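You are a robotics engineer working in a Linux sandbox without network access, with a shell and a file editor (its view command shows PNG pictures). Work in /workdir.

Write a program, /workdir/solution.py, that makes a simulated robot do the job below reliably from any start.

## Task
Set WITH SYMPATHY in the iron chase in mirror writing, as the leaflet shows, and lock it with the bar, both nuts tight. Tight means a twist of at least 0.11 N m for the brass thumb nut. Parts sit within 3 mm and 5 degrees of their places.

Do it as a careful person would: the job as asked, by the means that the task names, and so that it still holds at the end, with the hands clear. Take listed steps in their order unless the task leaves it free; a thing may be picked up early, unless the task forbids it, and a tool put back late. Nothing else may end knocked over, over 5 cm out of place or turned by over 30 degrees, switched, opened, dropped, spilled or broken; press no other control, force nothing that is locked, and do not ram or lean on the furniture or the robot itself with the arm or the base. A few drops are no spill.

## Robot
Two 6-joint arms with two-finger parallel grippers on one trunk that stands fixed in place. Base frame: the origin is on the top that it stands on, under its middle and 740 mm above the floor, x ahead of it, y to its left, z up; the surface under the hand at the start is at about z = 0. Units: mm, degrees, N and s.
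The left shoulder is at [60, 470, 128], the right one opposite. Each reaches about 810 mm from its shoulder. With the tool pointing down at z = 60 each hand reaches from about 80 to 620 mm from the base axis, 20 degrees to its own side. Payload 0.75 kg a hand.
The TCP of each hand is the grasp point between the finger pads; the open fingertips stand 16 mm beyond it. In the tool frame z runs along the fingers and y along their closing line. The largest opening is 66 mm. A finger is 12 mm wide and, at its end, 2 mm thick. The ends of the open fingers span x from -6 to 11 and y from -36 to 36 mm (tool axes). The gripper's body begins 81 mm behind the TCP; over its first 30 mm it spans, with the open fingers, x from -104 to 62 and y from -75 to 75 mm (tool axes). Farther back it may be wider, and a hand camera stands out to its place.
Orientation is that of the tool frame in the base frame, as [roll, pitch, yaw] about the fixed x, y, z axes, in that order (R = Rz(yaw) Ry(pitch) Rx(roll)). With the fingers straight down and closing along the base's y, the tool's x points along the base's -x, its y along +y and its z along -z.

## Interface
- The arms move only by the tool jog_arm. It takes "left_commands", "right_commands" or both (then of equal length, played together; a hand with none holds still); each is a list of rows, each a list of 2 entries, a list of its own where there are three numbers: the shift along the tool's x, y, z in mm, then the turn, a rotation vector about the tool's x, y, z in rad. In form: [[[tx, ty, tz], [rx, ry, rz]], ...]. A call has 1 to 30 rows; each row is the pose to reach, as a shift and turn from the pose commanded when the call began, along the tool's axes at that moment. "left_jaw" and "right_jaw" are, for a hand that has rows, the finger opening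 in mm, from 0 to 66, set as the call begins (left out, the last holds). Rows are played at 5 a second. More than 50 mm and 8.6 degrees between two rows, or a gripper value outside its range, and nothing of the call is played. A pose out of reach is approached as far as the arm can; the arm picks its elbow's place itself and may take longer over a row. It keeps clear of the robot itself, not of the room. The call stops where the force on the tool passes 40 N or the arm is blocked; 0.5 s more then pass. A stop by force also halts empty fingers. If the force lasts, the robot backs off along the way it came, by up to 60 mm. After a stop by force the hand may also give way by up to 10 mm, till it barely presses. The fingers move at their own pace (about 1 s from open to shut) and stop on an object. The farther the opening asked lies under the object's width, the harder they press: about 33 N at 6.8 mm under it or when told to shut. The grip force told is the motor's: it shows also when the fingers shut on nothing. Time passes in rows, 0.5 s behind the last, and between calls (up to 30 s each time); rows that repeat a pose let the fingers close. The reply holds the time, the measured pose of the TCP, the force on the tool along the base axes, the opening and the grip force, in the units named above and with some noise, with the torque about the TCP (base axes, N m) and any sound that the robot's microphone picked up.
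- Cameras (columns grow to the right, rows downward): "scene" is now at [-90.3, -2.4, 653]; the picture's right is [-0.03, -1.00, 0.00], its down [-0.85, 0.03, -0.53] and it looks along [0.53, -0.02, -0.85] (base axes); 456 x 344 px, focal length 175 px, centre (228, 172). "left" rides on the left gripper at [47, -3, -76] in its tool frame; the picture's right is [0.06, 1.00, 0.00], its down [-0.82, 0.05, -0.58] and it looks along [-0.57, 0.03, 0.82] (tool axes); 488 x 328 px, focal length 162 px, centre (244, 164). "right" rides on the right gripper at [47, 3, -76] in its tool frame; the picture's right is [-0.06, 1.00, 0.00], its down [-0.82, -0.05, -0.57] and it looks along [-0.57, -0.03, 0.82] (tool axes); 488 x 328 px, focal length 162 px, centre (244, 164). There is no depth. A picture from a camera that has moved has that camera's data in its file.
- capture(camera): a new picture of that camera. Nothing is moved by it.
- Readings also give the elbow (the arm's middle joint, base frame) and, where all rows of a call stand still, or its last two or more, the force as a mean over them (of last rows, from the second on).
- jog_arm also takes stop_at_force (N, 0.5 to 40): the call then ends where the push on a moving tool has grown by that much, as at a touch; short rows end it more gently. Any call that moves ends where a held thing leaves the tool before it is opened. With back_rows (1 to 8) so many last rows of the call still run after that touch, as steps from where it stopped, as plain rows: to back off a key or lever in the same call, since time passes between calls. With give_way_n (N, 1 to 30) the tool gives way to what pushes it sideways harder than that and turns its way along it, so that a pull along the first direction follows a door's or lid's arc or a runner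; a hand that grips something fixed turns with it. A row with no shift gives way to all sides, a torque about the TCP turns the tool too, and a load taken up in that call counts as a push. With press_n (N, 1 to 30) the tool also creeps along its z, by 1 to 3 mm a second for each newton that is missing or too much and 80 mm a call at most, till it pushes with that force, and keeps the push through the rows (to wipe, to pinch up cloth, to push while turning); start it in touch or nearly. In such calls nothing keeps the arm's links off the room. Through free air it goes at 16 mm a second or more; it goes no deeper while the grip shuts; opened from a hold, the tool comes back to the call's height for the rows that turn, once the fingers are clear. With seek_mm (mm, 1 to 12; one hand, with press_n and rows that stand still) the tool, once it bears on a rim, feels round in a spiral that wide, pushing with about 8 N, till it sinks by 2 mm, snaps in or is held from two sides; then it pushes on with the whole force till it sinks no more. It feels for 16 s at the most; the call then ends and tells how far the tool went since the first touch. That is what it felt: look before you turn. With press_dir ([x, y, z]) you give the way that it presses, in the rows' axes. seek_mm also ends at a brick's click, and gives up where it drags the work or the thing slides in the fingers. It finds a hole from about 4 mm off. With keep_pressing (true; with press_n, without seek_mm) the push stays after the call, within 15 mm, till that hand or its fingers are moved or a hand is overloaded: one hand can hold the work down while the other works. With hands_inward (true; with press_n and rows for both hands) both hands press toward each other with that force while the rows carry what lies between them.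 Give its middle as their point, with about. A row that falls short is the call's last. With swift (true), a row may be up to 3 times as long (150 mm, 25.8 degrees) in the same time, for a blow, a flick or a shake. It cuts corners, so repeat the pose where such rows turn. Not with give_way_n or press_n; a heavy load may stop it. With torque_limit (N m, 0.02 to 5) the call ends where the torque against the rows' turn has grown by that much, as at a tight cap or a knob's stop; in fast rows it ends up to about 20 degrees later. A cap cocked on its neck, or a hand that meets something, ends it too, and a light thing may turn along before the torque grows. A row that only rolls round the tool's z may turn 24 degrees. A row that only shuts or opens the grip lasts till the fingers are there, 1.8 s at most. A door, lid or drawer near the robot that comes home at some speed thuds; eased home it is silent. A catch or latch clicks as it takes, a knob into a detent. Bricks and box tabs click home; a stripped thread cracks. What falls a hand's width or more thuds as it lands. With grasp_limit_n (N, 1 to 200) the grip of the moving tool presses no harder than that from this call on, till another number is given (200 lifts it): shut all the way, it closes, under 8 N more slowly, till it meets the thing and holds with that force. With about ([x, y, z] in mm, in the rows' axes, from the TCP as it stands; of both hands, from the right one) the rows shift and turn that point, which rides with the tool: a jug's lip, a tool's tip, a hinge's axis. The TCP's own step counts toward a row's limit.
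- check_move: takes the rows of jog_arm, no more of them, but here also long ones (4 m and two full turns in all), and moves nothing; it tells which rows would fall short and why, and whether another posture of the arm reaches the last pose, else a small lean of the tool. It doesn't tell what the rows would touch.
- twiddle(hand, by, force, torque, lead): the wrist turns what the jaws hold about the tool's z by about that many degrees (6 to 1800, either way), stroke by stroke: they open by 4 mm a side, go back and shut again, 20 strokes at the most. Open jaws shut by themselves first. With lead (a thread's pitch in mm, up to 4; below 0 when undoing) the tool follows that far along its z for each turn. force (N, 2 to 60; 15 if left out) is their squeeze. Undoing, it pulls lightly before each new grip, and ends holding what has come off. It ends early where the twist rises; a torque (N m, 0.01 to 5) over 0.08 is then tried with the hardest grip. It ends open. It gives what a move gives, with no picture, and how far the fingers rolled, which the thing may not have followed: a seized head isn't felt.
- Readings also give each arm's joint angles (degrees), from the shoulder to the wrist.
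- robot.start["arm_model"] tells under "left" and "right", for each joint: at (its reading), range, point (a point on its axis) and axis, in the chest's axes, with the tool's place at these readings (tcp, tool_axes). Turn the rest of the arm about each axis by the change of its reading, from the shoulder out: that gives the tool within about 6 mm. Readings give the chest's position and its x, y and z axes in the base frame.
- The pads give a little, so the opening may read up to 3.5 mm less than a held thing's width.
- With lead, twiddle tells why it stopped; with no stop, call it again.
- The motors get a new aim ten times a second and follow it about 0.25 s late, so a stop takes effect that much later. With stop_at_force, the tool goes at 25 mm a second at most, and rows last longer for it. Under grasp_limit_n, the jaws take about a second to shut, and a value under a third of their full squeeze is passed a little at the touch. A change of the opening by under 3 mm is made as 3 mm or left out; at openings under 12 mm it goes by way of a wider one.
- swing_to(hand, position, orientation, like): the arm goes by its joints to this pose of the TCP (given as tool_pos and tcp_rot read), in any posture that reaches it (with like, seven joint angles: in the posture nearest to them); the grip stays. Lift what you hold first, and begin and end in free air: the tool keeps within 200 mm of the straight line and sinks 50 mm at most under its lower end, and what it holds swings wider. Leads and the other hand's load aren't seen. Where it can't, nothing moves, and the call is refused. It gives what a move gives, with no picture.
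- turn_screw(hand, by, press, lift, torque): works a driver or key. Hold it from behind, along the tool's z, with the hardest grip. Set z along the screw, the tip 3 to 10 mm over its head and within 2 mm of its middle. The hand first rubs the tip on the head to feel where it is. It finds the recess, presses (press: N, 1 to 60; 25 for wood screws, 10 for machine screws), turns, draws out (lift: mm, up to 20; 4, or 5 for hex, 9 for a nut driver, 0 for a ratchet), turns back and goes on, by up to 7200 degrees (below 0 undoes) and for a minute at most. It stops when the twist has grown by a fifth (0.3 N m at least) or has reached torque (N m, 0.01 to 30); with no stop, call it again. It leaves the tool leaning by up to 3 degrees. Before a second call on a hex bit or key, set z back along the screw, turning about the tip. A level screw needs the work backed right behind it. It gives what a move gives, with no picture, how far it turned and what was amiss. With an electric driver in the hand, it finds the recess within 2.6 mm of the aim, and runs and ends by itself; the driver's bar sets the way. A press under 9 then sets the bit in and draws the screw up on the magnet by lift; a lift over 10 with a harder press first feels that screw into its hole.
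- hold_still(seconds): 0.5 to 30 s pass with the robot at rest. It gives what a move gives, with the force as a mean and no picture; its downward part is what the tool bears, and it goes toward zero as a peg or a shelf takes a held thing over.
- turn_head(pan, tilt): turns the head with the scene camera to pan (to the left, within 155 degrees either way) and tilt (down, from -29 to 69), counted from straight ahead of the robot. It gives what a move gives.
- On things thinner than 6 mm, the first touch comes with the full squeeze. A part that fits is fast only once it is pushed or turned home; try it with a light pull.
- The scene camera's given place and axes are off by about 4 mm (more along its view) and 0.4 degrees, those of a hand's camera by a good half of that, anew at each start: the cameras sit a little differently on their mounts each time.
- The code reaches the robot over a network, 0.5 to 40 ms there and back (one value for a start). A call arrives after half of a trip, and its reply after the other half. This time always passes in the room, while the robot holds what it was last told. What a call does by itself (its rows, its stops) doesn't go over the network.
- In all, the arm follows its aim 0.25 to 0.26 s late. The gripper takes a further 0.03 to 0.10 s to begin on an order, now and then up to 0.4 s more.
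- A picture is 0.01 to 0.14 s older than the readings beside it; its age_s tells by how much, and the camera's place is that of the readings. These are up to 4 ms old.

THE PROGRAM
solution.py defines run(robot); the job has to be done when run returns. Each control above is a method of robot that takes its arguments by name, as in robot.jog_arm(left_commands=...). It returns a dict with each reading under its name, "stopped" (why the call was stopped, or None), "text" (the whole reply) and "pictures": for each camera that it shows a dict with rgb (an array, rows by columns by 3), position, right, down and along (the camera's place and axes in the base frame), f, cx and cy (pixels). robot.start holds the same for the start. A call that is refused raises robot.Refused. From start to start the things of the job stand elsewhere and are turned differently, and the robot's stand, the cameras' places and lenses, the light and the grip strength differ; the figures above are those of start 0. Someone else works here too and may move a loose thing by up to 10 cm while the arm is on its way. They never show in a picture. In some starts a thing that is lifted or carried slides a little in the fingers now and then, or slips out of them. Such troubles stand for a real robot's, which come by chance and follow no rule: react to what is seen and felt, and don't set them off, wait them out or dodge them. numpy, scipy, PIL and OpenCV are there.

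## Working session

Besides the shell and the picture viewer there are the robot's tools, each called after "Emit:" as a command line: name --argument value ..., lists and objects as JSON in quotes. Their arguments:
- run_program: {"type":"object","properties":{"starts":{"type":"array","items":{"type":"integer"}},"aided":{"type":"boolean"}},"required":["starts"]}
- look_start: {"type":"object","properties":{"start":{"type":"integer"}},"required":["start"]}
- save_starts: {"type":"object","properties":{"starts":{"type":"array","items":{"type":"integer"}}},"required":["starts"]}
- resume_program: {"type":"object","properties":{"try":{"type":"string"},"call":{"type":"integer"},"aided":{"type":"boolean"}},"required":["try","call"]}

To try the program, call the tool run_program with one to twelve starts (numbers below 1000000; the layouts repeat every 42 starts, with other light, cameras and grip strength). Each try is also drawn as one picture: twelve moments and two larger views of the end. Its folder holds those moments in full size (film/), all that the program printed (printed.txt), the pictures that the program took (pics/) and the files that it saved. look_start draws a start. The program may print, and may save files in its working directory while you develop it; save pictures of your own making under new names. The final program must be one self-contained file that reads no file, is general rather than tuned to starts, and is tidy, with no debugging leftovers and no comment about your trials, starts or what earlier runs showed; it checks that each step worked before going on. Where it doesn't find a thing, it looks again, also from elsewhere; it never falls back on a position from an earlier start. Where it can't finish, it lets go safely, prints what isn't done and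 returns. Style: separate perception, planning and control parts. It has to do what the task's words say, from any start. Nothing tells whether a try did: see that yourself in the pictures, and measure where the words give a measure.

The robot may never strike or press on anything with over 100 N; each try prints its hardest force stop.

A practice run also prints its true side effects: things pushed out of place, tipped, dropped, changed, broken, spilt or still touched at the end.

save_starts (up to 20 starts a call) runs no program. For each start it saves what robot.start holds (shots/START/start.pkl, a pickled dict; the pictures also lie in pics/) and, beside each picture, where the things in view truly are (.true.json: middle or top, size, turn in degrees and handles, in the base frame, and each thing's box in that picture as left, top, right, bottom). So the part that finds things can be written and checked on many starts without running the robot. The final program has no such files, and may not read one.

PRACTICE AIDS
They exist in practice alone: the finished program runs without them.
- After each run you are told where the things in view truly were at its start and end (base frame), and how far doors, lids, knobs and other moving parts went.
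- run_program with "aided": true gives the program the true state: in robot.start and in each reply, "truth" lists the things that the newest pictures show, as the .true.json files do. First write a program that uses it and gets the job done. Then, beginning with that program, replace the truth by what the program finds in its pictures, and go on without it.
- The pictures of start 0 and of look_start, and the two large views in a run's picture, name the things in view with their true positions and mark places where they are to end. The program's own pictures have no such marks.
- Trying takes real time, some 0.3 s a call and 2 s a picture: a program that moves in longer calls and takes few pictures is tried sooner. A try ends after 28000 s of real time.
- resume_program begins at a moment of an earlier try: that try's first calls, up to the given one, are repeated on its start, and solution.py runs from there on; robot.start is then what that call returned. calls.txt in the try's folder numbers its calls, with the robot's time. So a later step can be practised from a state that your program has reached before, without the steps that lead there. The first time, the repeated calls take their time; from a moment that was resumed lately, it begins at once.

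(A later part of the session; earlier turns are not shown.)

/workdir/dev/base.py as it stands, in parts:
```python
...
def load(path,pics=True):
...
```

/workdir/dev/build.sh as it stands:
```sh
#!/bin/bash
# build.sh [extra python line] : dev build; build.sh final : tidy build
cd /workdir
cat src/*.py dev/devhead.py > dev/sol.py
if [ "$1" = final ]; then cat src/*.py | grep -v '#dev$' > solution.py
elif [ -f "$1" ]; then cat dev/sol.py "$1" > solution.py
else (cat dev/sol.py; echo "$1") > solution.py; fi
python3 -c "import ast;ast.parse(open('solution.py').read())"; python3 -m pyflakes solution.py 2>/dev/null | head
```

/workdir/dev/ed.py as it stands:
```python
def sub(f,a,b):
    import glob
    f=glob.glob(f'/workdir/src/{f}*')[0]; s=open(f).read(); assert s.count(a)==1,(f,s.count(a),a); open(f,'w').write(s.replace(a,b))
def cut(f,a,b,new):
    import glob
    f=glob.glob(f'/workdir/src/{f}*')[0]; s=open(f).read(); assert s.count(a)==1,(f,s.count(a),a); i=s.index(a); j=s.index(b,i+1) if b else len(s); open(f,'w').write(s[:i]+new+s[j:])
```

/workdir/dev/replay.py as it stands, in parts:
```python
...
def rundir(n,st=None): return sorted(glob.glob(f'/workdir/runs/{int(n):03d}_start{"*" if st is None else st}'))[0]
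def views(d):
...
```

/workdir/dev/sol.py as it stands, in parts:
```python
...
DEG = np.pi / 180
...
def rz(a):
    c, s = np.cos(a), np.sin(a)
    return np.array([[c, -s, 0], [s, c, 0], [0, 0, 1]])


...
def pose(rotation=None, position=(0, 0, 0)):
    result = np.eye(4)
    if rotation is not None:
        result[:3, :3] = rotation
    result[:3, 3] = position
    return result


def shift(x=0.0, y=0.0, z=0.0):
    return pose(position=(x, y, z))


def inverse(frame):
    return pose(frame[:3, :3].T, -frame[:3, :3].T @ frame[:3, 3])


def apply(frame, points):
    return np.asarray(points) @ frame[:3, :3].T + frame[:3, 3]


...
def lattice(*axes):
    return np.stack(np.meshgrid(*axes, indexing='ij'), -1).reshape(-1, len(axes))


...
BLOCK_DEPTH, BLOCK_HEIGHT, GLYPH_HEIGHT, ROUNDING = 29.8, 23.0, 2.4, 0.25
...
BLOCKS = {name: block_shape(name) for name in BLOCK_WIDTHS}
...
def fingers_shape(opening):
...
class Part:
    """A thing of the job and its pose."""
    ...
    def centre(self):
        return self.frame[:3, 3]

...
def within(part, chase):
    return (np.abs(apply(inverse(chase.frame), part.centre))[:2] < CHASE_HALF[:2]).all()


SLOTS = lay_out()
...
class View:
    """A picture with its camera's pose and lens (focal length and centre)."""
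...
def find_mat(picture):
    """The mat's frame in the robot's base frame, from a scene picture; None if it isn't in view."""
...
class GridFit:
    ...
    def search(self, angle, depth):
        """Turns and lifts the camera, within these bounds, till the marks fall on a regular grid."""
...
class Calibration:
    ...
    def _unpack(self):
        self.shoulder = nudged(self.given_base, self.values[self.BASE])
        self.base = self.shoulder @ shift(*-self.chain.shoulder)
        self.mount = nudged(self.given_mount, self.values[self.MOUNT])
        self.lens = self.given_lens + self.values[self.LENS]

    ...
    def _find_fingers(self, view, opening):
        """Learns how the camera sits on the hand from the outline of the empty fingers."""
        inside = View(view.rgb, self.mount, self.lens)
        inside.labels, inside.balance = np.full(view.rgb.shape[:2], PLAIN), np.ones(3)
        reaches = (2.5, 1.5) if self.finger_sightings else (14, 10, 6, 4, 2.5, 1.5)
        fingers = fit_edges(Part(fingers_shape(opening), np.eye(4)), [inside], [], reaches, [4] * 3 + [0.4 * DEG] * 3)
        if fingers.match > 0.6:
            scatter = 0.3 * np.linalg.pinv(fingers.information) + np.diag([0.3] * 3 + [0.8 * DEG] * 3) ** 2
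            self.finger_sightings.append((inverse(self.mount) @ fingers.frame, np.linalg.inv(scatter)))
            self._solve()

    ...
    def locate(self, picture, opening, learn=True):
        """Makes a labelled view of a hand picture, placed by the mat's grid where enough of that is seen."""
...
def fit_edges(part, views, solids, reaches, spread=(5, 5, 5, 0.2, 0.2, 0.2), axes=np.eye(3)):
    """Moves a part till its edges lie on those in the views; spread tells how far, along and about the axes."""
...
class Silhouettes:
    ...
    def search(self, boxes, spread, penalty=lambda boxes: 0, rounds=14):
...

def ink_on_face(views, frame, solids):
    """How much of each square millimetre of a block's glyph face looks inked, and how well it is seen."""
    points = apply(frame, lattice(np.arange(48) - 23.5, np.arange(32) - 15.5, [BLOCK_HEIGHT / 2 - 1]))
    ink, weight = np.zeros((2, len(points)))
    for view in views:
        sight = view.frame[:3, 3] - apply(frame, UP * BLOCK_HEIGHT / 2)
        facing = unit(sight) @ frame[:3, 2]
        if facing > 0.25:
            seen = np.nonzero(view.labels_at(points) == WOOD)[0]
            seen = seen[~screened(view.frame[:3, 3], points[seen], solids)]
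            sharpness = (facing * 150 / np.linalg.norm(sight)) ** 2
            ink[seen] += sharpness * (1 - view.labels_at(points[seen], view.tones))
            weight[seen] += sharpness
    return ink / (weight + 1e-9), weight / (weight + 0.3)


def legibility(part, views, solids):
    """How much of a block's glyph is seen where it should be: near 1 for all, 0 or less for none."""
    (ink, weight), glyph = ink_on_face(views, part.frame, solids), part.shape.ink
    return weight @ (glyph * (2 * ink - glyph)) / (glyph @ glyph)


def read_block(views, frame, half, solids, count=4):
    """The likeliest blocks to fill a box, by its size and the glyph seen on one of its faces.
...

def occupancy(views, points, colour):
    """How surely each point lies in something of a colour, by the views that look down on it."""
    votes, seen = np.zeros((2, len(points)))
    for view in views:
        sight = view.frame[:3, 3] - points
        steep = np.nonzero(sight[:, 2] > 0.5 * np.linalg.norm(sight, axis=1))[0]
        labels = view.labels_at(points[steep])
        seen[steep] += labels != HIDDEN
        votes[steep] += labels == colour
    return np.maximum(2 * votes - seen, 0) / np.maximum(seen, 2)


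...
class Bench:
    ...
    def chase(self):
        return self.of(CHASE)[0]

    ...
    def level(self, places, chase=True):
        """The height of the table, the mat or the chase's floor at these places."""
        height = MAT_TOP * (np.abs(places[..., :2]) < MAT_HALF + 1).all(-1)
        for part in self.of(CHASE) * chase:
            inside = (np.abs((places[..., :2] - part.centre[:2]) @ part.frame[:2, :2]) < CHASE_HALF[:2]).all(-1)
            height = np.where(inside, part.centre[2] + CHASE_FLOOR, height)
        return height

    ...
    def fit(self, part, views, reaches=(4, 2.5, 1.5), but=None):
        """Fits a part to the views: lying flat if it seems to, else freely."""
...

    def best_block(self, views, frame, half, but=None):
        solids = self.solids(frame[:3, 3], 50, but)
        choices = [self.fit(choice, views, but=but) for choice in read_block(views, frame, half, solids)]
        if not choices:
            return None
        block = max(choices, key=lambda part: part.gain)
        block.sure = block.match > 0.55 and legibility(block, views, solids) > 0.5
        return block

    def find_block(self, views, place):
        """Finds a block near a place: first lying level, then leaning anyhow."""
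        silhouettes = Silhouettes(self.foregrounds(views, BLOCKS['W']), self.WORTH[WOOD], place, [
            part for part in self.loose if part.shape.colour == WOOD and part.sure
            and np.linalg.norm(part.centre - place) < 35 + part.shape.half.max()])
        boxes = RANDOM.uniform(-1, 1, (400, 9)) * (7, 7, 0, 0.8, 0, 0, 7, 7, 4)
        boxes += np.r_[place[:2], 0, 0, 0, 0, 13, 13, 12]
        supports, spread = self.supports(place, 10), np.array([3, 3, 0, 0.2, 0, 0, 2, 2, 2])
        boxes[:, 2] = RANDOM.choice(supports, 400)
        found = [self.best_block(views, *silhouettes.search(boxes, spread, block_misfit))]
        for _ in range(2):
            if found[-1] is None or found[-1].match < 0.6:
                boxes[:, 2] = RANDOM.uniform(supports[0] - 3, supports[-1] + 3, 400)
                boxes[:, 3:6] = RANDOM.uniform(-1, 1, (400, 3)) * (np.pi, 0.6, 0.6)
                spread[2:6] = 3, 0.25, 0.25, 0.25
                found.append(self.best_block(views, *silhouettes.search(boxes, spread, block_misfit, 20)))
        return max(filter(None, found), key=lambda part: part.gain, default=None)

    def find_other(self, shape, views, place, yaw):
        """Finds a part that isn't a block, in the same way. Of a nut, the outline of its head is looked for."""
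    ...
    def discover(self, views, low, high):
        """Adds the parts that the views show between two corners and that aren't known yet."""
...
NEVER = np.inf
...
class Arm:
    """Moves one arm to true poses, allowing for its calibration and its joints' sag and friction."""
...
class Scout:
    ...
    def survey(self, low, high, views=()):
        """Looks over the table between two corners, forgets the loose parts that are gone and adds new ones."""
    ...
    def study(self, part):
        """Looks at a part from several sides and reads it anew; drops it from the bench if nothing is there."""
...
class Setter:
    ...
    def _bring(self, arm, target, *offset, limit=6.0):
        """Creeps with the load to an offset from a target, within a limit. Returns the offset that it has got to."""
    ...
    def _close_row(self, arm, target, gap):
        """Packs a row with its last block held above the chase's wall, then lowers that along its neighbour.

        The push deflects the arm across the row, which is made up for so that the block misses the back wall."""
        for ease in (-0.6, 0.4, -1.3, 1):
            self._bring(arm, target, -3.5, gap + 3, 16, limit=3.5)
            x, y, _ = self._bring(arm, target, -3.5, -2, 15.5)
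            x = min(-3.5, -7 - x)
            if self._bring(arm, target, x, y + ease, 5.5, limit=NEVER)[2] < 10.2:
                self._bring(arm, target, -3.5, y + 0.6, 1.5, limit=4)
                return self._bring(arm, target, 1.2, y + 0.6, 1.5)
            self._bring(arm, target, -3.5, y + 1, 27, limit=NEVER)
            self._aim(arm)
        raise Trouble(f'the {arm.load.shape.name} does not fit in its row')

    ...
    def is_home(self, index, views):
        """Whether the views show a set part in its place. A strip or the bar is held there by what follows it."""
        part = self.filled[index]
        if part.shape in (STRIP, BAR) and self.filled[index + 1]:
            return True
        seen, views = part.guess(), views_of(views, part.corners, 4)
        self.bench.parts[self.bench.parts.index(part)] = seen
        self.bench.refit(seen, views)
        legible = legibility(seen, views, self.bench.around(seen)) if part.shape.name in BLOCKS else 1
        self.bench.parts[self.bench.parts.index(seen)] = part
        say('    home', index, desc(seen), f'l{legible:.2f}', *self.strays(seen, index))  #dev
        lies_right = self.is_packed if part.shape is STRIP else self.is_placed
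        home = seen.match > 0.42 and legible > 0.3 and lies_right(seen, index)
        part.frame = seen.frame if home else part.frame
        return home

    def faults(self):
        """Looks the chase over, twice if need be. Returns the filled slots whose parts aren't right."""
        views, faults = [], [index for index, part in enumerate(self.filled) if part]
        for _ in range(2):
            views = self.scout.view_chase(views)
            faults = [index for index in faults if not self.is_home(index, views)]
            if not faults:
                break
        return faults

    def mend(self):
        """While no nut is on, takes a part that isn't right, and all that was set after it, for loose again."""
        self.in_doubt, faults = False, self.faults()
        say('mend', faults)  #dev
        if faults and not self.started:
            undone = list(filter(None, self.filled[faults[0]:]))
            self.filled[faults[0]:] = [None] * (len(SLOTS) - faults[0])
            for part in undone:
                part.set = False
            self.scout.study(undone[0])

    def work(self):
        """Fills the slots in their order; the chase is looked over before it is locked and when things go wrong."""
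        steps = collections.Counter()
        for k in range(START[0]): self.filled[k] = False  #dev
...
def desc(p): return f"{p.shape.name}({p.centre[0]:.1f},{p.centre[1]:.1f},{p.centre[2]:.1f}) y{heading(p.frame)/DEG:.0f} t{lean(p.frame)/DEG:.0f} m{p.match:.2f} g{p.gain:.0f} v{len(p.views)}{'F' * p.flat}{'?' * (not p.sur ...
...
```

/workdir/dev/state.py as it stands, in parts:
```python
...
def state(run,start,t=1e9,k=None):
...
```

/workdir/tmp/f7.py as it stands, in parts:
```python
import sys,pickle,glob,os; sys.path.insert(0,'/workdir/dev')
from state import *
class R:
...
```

View /workdir/tmp/o.png

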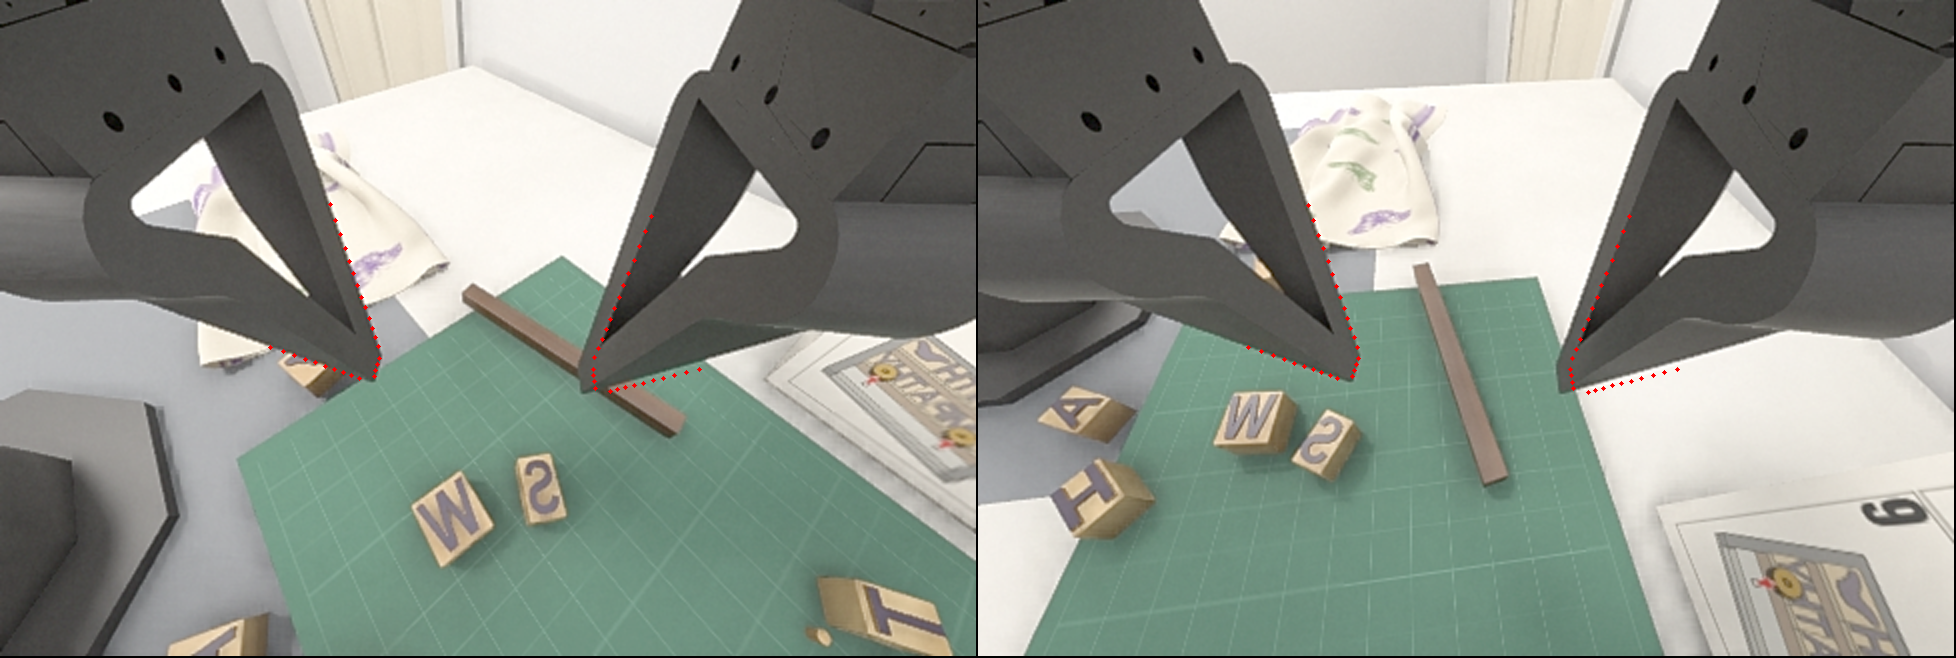

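```bash
cd /workdir && python3 - <<'E'
import sys; sys.path.insert(0,'/workdir/dev')
from ed import *
sub('30','''        reaches = (2.5, 1.5) if self.finger_sightings else (14, 10, 6, 4, 2.5, 1.5)
        fingers = fit_edges(Part(fingers_shape(opening), np.eye(4)), [inside], [], reaches, [4] * 3 + [0.4 * DEG] * 3)
        if fingers.match > 0.6:
''','''        shape, spread, reaches = fingers_shape(opening), [4] * 3 + [0.4 * DEG] * 3, (10, 6, 4, 2.5, 1.5)
        fingers = fit_edges(Part(shape, np.eye(4)), [inside], [], reaches[3:], spread)
        for start in lattice(*[(0, -4, 4)] * 3) if fingers.match < 0.75 or not self.finger_sightings else ():
            found = fit_edges(Part(shape, shift(*start)), [inside], [], reaches, spread)
            fingers = max(fingers, found, key=lambda part: part.match)
        if fingers.match > 0.72:
''')
E
dev/build.sh; cat > tmp/f9.py <<'E'
import sys; sys.path.insert(0,'/workdir/tmp')
from f7 import *
rng=np.random.default_rng(1)
for name in sys.argv[1:]:
    start,P=pickle.load(open(f'/workdir/tmp/fing/{name}.pkl','rb')); r=R(); r.start=start
    base=sol.inverse(sol.find_mat(start['pictures']['scene']))
    for hand in ('left','right'):
        a=sol.Arm(r,hand,base); c=a.calibration; t=time.time()
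        for pic,op in P[hand]: c.locate(pic,op)
        t=time.time()-t; errs=[]
        for k in range(4):
            b=sol.Arm(r,hand,base).calibration; off=rng.normal(size=3)*3.5
            b.given_mount=sol.shift(*(c.mount[:3,3]-b.given_mount[:3,3]+off))@b.given_mount; b._unpack()
            for pic,op in P[hand][:2]: b._find_fingers(sol.View(pic['rgb'],None,b.lens),op)
            errs.append(np.linalg.norm(sol.inverse(b.mount)[:3,3]-sol.inverse(c.mount)[:3,3]))
        print(name,hand[0],len(c.finger_sightings),len(P[hand]),f'{max(errs):.1f}',f'{t:.1f}s',(c.values[c.MOUNT]*sol.DD).round(1),c.values[c.LENS].round(1),flush=True)
E
sed -i '1a import time' tmp/f9.py; ls tmp/fing | sed 's/.pkl//' | xargs -P2 -n10 python3 tmp/f9.py > tmp/fing2.log; sort -k5,5nr tmp/fing2.log | head -8; grep 3036 tmp/fing2.log; python3 - <<'E'
import re,numpy as np
def rd(f): return {tuple(l.split()[:2]):np.array(re.findall(r'\[([^\]]*)\]',l)[0].split(),float) for l in open(f)}
a,b=rd('/workdir/tmp/fing.log'),rd('/workdir/tmp/fing2.log')
print(sorted([(round(np.abs(a[k]-b[k]).max(),1),k) for k in a])[-5:])
E
```

```text
044_start2020 l 12 14 11.4 2.1s [ 0.1  2.5 -1.3  0.1 -0.1 -0.1] [0.1 0.  0. ]
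046_start3023 l 12 14 10.6 2.2s [-0.1 -1.6  0.6  0.  -0.1 -0.1] [0.9 0.  0.4]
045_start3006 l 12 14 10.3 2.1s [-1.   0.4  2.4 -0.2 -0.1 -0. ] [1.7 0.3 0.1]
048_start3042 l 12 14 10.3 1.9s [ 0.5  2.8  4.1 -0.1 -0.2  0. ] [ 0.3  0.  -0.2]
045_start3003 l 12 14 10.2 2.3s [-1.7 -1.8  1.9  0.   0.2 -0.1] [ 0.4  0.5 -0. ]
044_start2024 l 12 14 9.8 2.1s [-0.8  1.1  0.5  0.1  0.   0.1] [0.4 0.4 0.3]
048_start3039 l 12 14 9.6 2.2s [-2.5  1.7  6.7 -0.2 -0.1 -0. ] [0.9 0.6 0.2]
045_start3009 l 12 14 4.5 2.1s [ 3.  -0.2 -0.9  0.1 -0.1 -0.1] [ 0.9 -0.1  0.5]
048_start3036 l 12 14 0.3 2.5s [ 5.  -3.3 -3.5 -0.2  0.1  0. ] [-0.4  0.1 -0.1]
048_start3036 r 12 14 0.3 2.8s [ 1.  -0.2 -2.2 -0.  -0.1  0. ] [ 0.3 -0.   0.3]
[(np.float64(0.1), ('048_start3030', 'r')), (np.float64(0.1), ('048_start3031', 'l')), (np.float64(0.1), ('048_start3037', 'l')), (np.float64(0.1), ('048_start3043', 'l')), (np.float64(7.8), ('048_start3036', 'l'))]
```

```bash
cd /workdir && sed -i 's/errs.append(np.linalg.norm(sol.inverse(b.mount)\[:3,3\]-sol.inverse(c.mount)\[:3,3\]))/errs.append(np.linalg.norm(sol.inverse(b.mount)[:3,3]-sol.inverse(c.mount)[:3,3])); errs[-1]>1.2 and print("   BAD",name,hand,off.round(1),len(b.finger_sightings),round(errs[-1],1))/' tmp/f9.py && ls tmp/fing | sed 's/.pkl//' | xargs -P2 -n30 python3 tmp/f9.py | grep BAD; python3 - <<'E'
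import re,numpy as np
A=np.array([re.findall(r'\[([^\]]*)\]',l)[0].split() for l in open('/workdir/tmp/fing2.log')],float); print(A.std(0),np.abs(A).max(0))
E
```

```text
   BAD 044_start2020 left [-9.5 -6.6 -0.6] 0 11.4
   BAD 046_start3023 left [ 2.2  8.9 -3.5] 2 10.6
   BAD 044_start2024 left [ 2.2  8.9 -3.5] 1 9.8
   BAD 048_start3043 left [-12.4  -7.   -1.9] 0 14.6
   BAD 046_start3017 left [-12.4  -7.   -1.9] 0 14.4
[1.95473144 1.46093577 2.43623671 0.12476367 0.12144672 0.07105847] [5.8 3.8 6.8 0.3 0.4 0.2]
```

```bash
cd /workdir && sed -i 's/lattice(\*\[(0, -4, 4)\] \* 3) if fingers/lattice(*[(0, -5, 5)] * 3) if fingers/' src/30_camera.py && for d in runs/04[4-8]_start*; do grep -B1 '^trouble.*met something' $d/dev.txt | grep -v '^--' | paste - - | awk -v d=$(basename $d) '{print d, $0}' | cut -c1-170 | head -3; done; echo; python3 - <<'E'
import re,glob,numpy as np
rows=[]
for f in sorted(glob.glob('/workdir/runs/04[4-8]_start*/dev.txt')):
    L=open(f).read().split('\n'); cur=None
    for l in L:
        if l.startswith('move'):
            w=l.split(); cur=dict(i=int(w[1]),arm=w[8],b=[],f=f.split('/')[-2]) if w[-1]=='direct' and w[1] in('5','14') else None
            if cur: rows.append(cur)
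        m=re.match(r'    bring\[([^\]]*)\] t \S+ \[([^\]]*)\]',l)
        if m and cur: cur['b'].append(np.array(m[1].split(),float)+np.array(m[2].split(),float)[:3])
for arm in('left','right'):
  for i in (5,14):
    R=[r for r in rows if r['arm']==arm and r['i']==i and len(r['b'])==5]
    A=np.array([r['b'] for r in R]); print(arm,i,len(R),'of',sum(r['arm']==arm and r['i']==i for r in rows))
    for k in range(5): print('   ',k,A[:,k].mean(0).round(1),A[:,k].min(0).round(1),A[:,k].max(0).round(1))
E
```

```text
046_start3021     bring[1.2 3.  1.2] t 406.1 [-5.4  3.1  4.7  0.3 -0.3  1. ] F [-3.1, -4.5, 4.2] o 28.8 33.6	trouble the P met something on its way
047_start3034     bring[-4.   4.   1.5] t 102.2 [ 4.2 -1.4 10.8 -0.8 -0.2  0.1] F [-0.9, 3.7, 15.2] o 28.8 33.1	trouble the butterfly met something on its way
047_start3034     bring[-4.   4.   1.5] t 142.2 [ 1.8 -2.3  9.9 -1.  -0.5  0.3] F [-0.1, 1.0, 14.7] o 28.9 33.1	trouble the butterfly met something on its way
047_start3034     bring[-4.   4.   1.5] t 178.1 [ 1.9 -1.1 11.  -0.9 -0.5  0.2] F [-1.1, 4.0, 12.2] o 28.8 32.9	trouble the butterfly met something on its way
048_start3034     bring[1.2 0.5 1.5] t 253.1 [-7.   1.3 -1.7 -0.2  0.1  0.3] F [-5.6, -8.9, 1.6] o 28.8 32.7	trouble the butterfly met something on its way
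048_start3034     bring[-4.   9.3  1.5] t 448.5 [ 1.5  5.1 20.7  2.2 -1.  -0.2] F [0.2, -1.0, 18.4] o 28.8 33.2	trouble the T met something on its way
048_start3034     bring[-4.   9.4  1.5] t 501.7 [-0.4  7.4 20.4  2.1 -0.6 -0.1] F [-1.7, -1.2, 17.8] o 28.8 33.1	trouble the T met something on its way
048_start3039     bring[-4.   4.6  1.5] t 454.6 [ 1.7  2.6  2.2  0.3 -0.3  0.1] F [4.1, 8.0, -0.2] o 28.8 33.5	trouble the Y met something on its way

left 5 46 of 47
    0 [-3.2  3.4 16.1] [-4.7  2.2 14.5] [-1.9  6.6 17.4]
    1 [-2.9 -0.3 14.8] [-4.8 -1.6 13.5] [-0.9  0.8 16.5]
    2 [-2.8 -0.1  5.6] [-4.5 -1.5  2.8] [-0.8  1.6  8.2]
    3 [-3.   0.3  1.6] [-4.6 -1.3  0.1] [-1.3  2.1  3.4]
    4 [-0.4  0.3  0.9] [-1.7 -1.4 -0.5] [0.9 1.8 2.2]
left 14 32 of 32
    0 [-2.9  3.4 16.6] [-4.4  2.2 15.3] [-0.9  5.8 18. ]
    1 [-2.9 -0.3 15.3] [-4.6 -1.1 13.9] [-0.6  1.1 16.4]
    2 [-2.7 -0.1  6. ] [-4.8 -1.2  4.5] [-0.5  1.8  7.9]
    3 [-2.8  0.3  2.1] [-4.  -0.5  1.3] [-0.5  1.7  3.5]
    4 [-0.3  0.4  1.3] [-2.3 -0.9 -0.6] [0.9 2.2 3.3]
right 5 12 of 12
    0 [-3.5  3.7 15.2] [-5.1  1.7 11.4] [-2.   5.8 17.9]
    1 [-4.8 -0.9 13.2] [-6.8 -6.3 11.3] [-2.9  0.4 14.6]
    2 [-4.9 -0.1  5.1] [-8.  -1.3 -0.1] [-3.3  0.9  8.7]
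    3 [-4.1  0.6  1.6] [-7.  -1.  -0.2] [-2.4  2.9  4.1]
    4 [-1.5  1.1  0.7] [-5.8 -0.7 -0.2] [3.5 3.  2. ]
right 14 26 of 28
    0 [-3.3  3.3 15. ] [-5.1  1.9 12.4] [-1.4  5.7 18.2]
    1 [-4.8 -1.  13.8] [-7.1 -4.1 11.8] [-3.1  0.3 15.8]
    2 [-5.  -0.5  6.2] [-6.9 -1.8  3.4] [-3.1  1.4  8.4]
    3 [-4.1  0.2  1.7] [-6.6 -1.3 -0.1] [-1.8  2.1  6.1]
    4 [-1.1  0.3  0.9] [-3.8 -0.9 -1. ] [2.  2.1 2.9]
```

```bash
cd /workdir && python3 - <<'E'
import sys; sys.path.insert(0,'/workdir/dev')
from ed import *
sub('40','''def ink_on_face(views, frame, solids):
    """How much of each square millimetre of a block's glyph face looks inked, and how well it is seen."""
    points = apply(frame, lattice(np.arange(48) - 23.5, np.arange(32) - 15.5, [BLOCK_HEIGHT / 2 - 1]))
''','''def ink_on_face(views, frame, solids, margin=0):
    """How much of each square millimetre of a block's glyph face and a margin looks inked, and how well it is seen."""
    points = apply(frame, lattice(*[np.arange(0.5 - half, half) for half in (24 + margin, 16 + margin)],
                                  [BLOCK_HEIGHT / 2 - 1]))
''')
sub('40','''def occupancy(views''','''def spot_glyphs(views, place, solids, reach=12):
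    """Each kind of block, standing upright where its glyph fits the ink near a place best."""
    spots = {shape: [] for shape in BLOCKS.values()}
    for yaw in np.arange(0, 360, 10) * DEG:
        frame = pose(rz(yaw), place)
        ink, weight = np.float32(ink_on_face(views, frame, solids, reach)).reshape(2, 48 + 2 * reach, -1)
        for shape, found in spots.items():
            glyph = shape.ink.reshape(48, 32)
            scores = cv2.matchTemplate(2 * weight * ink, glyph, cv2.TM_CCORR)
            scores -= cv2.matchTemplate(weight, glyph ** 2, cv2.TM_CCORR)
            x, y = np.unravel_index(scores.argmax(), scores.shape)
            found.append((scores.max(), frame @ shift(x - reach, y - reach)))
    return [Part(shape, max(found, key=lambda spot: spot[0])[1]) for shape, found in spots.items()]


def occupancy(views''')
sub('40','''    def best_block(self, views, frame, half, but=None):
        solids = self.solids(frame[:3, 3], 50, but)
        choices = [self.fit(choice, views, but=but) for choice in read_block(views, frame, half, solids)]
        if not choices:
            return None
        block = max(choices, key=lambda part: part.gain)
        block.sure = block.match > 0.55 and legibility(block, views, solids) > 0.5
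        return block
''','''    def _best_of(self, blocks, views, solids, but=None):
        best = max((self.fit(block, views, but=but) for block in blocks), key=lambda part: part.gain, default=None)
        if best:
            best.sure = best.match > 0.55 and legibility(best, views, solids) > 0.5
        return best

    def best_block(self, views, frame, half, but=None):
        """The block that fills a box best."""
        solids = self.solids(frame[:3, 3], 50, but)
        return self._best_of(read_block(views, frame, half, solids), views, solids, but)

    def upright_block(self, views, place):
        """The block whose glyph shows near a place; this tells apart blocks that stand side by side."""
        place, solids = np.r_[place[:2], self.level(place) + BLOCK_HEIGHT / 2], self.solids(place, 50)
        return self._best_of(filter(self.has_room, spot_glyphs(views, place, solids)), views, solids)
''')
sub('40','''        """Finds a block near a place: first lying level, then leaning anyhow."""''','''        """Finds a block near a place: first lying level, then leaning anyhow, at last by its glyph alone."""''')
sub('40','''                found.append(self.best_block(views, *silhouettes.search(boxes, spread, block_misfit, 20)))
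''','''                found.append(self.best_block(views, *silhouettes.search(boxes, spread, block_misfit, 20)))
        if not any(part and part.match > 0.6 for part in found):
            found.append(self.upright_block(views, place))
''')
sub('80','''        part.frame = seen.frame if home else part.frame
''','''        part.frame = seen.frame if home or seen.match > 0.6 else part.frame
''')
sub('80','''                self._bring(arm, target, -3.5, y + 0.6, 1.5, limit=4)
                return self._bring(arm, target, 1.2, y + 0.6, 1.5)
''','''                self._bring(arm, target, -3.5, y + 0.6, 1.5, limit=7)
                short = -self._bring(arm, target, 1.2, y + 0.6, 1.5, limit=NEVER)[0]
                return short > 3 and self._bring(arm, target, 1.2 + min(short, 5), y + 0.6, 2.5, limit=NEVER)
''')
E
sed -n '/^def within/,/^$/p;/^def clearance/,/^$/p' src/*.py; cat dev/state.py | head -40
```

```text
def clearance(tool, points, solids):
    """The least room between points that ride on the tool and the table or one of the solids."""
    places = apply(tool, points[:, :3])
    least, low, high = (places[:, 2] - points[:, 3]).min(), places.min(0) - 20, places.max(0) + 20
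    for frame, half in solids:
        extent = np.abs(frame[:3, :3]) @ half
        if (frame[:3, 3] + extent > low).all() and (frame[:3, 3] - extent < high).all():
            beyond = np.abs((places - frame[:3, 3]) @ frame[:3, :3]) - half
            least = min(least, (np.linalg.norm(np.maximum(beyond, 0), axis=1) - points[:, 3]).min())
    return least

def within(part, chase):
    return (np.abs(apply(inverse(chase.frame), part.centre))[:2] < CHASE_HALF[:2]).all()

# state(run,start,t=None): Scout+Setter of the current code in the state that a run had at its last fill() before clock t
import sys,os,pickle,importlib.util; sys.path.insert(0,'/workdir/dev')
from replay import *
def snap(st):
    sc=st.scout
    return dict(clock=max(a.reply["clock"] for a in sc.arms), base=sc.planner.base, leaflet=getattr(sc.bench,"leaflet",None),
      parts=[dict(name=p.shape.name,frame=p.frame.copy(),match=p.match,flat=p.flat,set=p.set,sure=p.sure,studies=p.studies) for p in sc.bench.parts],
      filled=[sc.bench.parts.index(p) if p in sc.bench.parts else None for p in st.filled],
      arms=[dict(values=a.calibration.values.copy(),joints=a.joints.copy(),aim=a.aim.copy(),anchor=a.anchor.copy(),parked=a.parked) for a in sc.arms],
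      failures=[(a.name,f) for a,f in sc.planner.failures])
def states(run,start):
    d=rundir(run,start); S=[k['state'] for n,k,r in load(d,False) if n=='note:state']
    if S: return S
    f=f'/workdir/tmp/st_{run}_{start}.pkl'
    if not os.path.exists(f):
        sp=importlib.util.spec_from_file_location('old',d+'/solution.py'); m=importlib.util.module_from_spec(sp); sp.loader.exec_module(m)
        m.Logged=lambda r:r; fill=m.Setter.fill
        def f2(s,i): S.append(snap(s)); return fill(s,i)
        m.Setter.fill=f2
        try: m.run(Replay(d))
        except Exception as e: print('replay end',repr(e))
        pickle.dump(S,open(f,'wb'))
    return pickle.load(open(f,'rb'))
class Fake:
    class Refused(Exception): pass
    def __init__(s,start): s.start=start; s.checks=0
    def check_move(s,**k): s.checks+=1; return {'text':'ok'}
    def note(s,*a,**k): pass
SH={s.name:s for s in [*sol.BLOCKS.values(),sol.STRIP,sol.BAR,sol.NUT,sol.CHASE]}
def state(run,start,t=1e9,k=None):
    S=states(run,start); s=S[k] if k is not None else [x for x in S if x['clock']<=t][-1]
    sc=sol.Scout(Fake(load(rundir(run,start))[0][2]))
    sc.bench.leaflet=s.get('leaflet') or (sol.LEAFLET_FACE@shift(48,30,148),np.array([60,230,168])); sc.planner.fixtures.append(sc.bench.leaflet)
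    for q in s['parts']:
        p=sol.Part(SH[q['name']],q['frame']); p.__dict__.update({a:b for a,b in q.items() if a not in('name','frame')}); sc.bench.parts.append(p)
    for a,q in zip(sc.arms,s['arms']):
        a.calibration.values=q['values']; a.calibration._unpack(); a.joints,a.aim,a.anchor,a.parked=q['joints'],q['aim'],q['anchor'],q['parked']
    sc.planner.failures=[(sc.arms[n=='right'],f) for n,f in s['failures']]
    st=sol.Setter(sc); st.filled=[None if i is None else sc.bench.parts[i] for i in s['filled']]
    return sc,st
```

```bash
cd /workdir && python3 - <<'E'
import sys; sys.path.insert(0,'/workdir/dev')
from ed import *
sub('80','''            if self._bring(arm, target, x, y + ease, 5.5, limit=NEVER)[2] < 10.2:
                self._bring(arm, target, -3.5, y + 0.6, 1.5, limit=7)
                short = -self._bring(arm, target, 1.2, y + 0.6, 1.5, limit=NEVER)[0]
                return short > 3 and self._bring(arm, target, 1.2 + min(short, 5), y + 0.6, 2.5, limit=NEVER)
''','''            if self._bring(arm, target, x, y + ease, 5.5, limit=NEVER)[2] < 10.2:
                self._bring(arm, target, -3.5, y + 0.6, 1.5, limit=7)
                if self._bring(arm, target, 1.2, y + 0.6, 1.5, limit=NEVER)[0] < -3:
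                    self._bring(arm, target, 5, y + 0.6, 2.5, limit=NEVER)
                return
''')
sub('80','''        """Looks the chase over, twice if need be. Returns the filled slots whose parts aren't right."""
''','''        """Looks the chase over, twice if need be. Returns the filled slots whose parts aren't right, and the views."""
''') if 0 else None
E
dev/build.sh; cat > tmp/g1.py <<'E'
import sys,time; sys.path.insert(0,'/workdir/dev')
from state import *
sol.say=print
sc,st=state(48,3034,500); b=sc.bench
print([sol.desc(p) for p in b.parts if sol.within(p,b.chase)])
V=views(rundir(48,3034))
for t0,t1 in ((283,289),(290,300),(505,530)):
    W=[v for v in V if t0<=v.clock<=t1 and v.opening>60]; print([v.clock for v in W])
    keep=list(b.parts); t=time.time()
    b.discover(W,b.chase.centre[:2]-(70,100),b.chase.centre[:2]+(70,100)); print(time.time()-t,[sol.desc(p) for p in b.parts if p not in keep]); b.parts=keep
E
python3 tmp/g1.py
```

```text
['chase(-42.8,0.2,20.3) y-0 t0 m0.88 g0 v0F', 'butterfly(-6.1,-63.5,28.8) y-90 t0 m0.91 g0 v0F', 'W(-6.7,-26.9,28.8) y-90 t0 m0.84 g0 v0F', 'I(-9.0,-1.5,28.8) y91 t0 m0.88 g0 v0F']
[284.2, 286.7, 288.1]
   seed None [-16.79  16.18  23.  ] 0.86 T(-8.2,17.5,28.8) y-89 t0 m0.54 g38 v3F? True
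   seed None [-24.79  44.18  23.  ] 0.85 H(-17.2,43.0,28.8) y96 t0 m0.54 g42 v3F? True
   seed None [-40.79  52.18  23.  ] 0.42 butterfly(-16.0,33.2,27.2) y99 t95 m0.27 g-19 v3? False
2.8517801761627197 ['T(-8.2,17.5,28.8) y-89 t0 m0.54 g38 v3F?', 'H(-17.2,43.0,28.8) y96 t0 m0.54 g42 v3F?']
[293.4]
   seed None [-20.79  28.18  23.  ] 0.40 H(-17.3,41.6,29.0) y110 t5 m0.52 g15 v1? True
0.6598663330078125 ['H(-17.3,41.6,29.0) y110 t5 m0.52 g15 v1?']
[518.6, 520.5, 525.5, 526.7, 529.6]
   seed None [-20.79  44.18  23.  ] 0.87 H(-16.7,43.2,28.8) y96 t0 m0.71 g149 v5F True
   seed None [-0.79 16.18 23.  ] 0.86 T(-7.6,17.8,28.8) y-89 t0 m0.75 g109 v5F True
1.587526559829712 ['H(-16.7,43.2,28.8) y96 t0 m0.71 g149 v5F', 'T(-7.6,17.8,28.8) y-89 t0 m0.75 g109 v5F']
```

```bash
cd /workdir && python3 - <<'E'
import sys; sys.path.insert(0,'/workdir/dev')
from ed import *
sub('80','''        """While no nut is on, takes a part that isn't right, and all that was set after it, for loose again."""
''','''        """While no nut is on, takes a part that isn't right, and all that was set after it, for loose again.

        Parts that have been lost sight of are looked for in the chase, where they would be in the way."""
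''')
sub('80','''            self.scout.study(undone[0])
''','''            self.scout.study(undone[0])
        if len(self.bench.parts) <= len(SLOTS):
            corners = self.bench.chase.corners[:, :2]
            self.scout.survey(corners.min(0), corners.max(0))
''')
E
dev/build.sh; awk 'length>120 && !/#dev/' src/*.py; rm -rf tmp/src_049; cp -r src tmp/src_049; pgrep -f e_held | wc -l
pkill -f e_held; pkill xargs
```

```text
2
```

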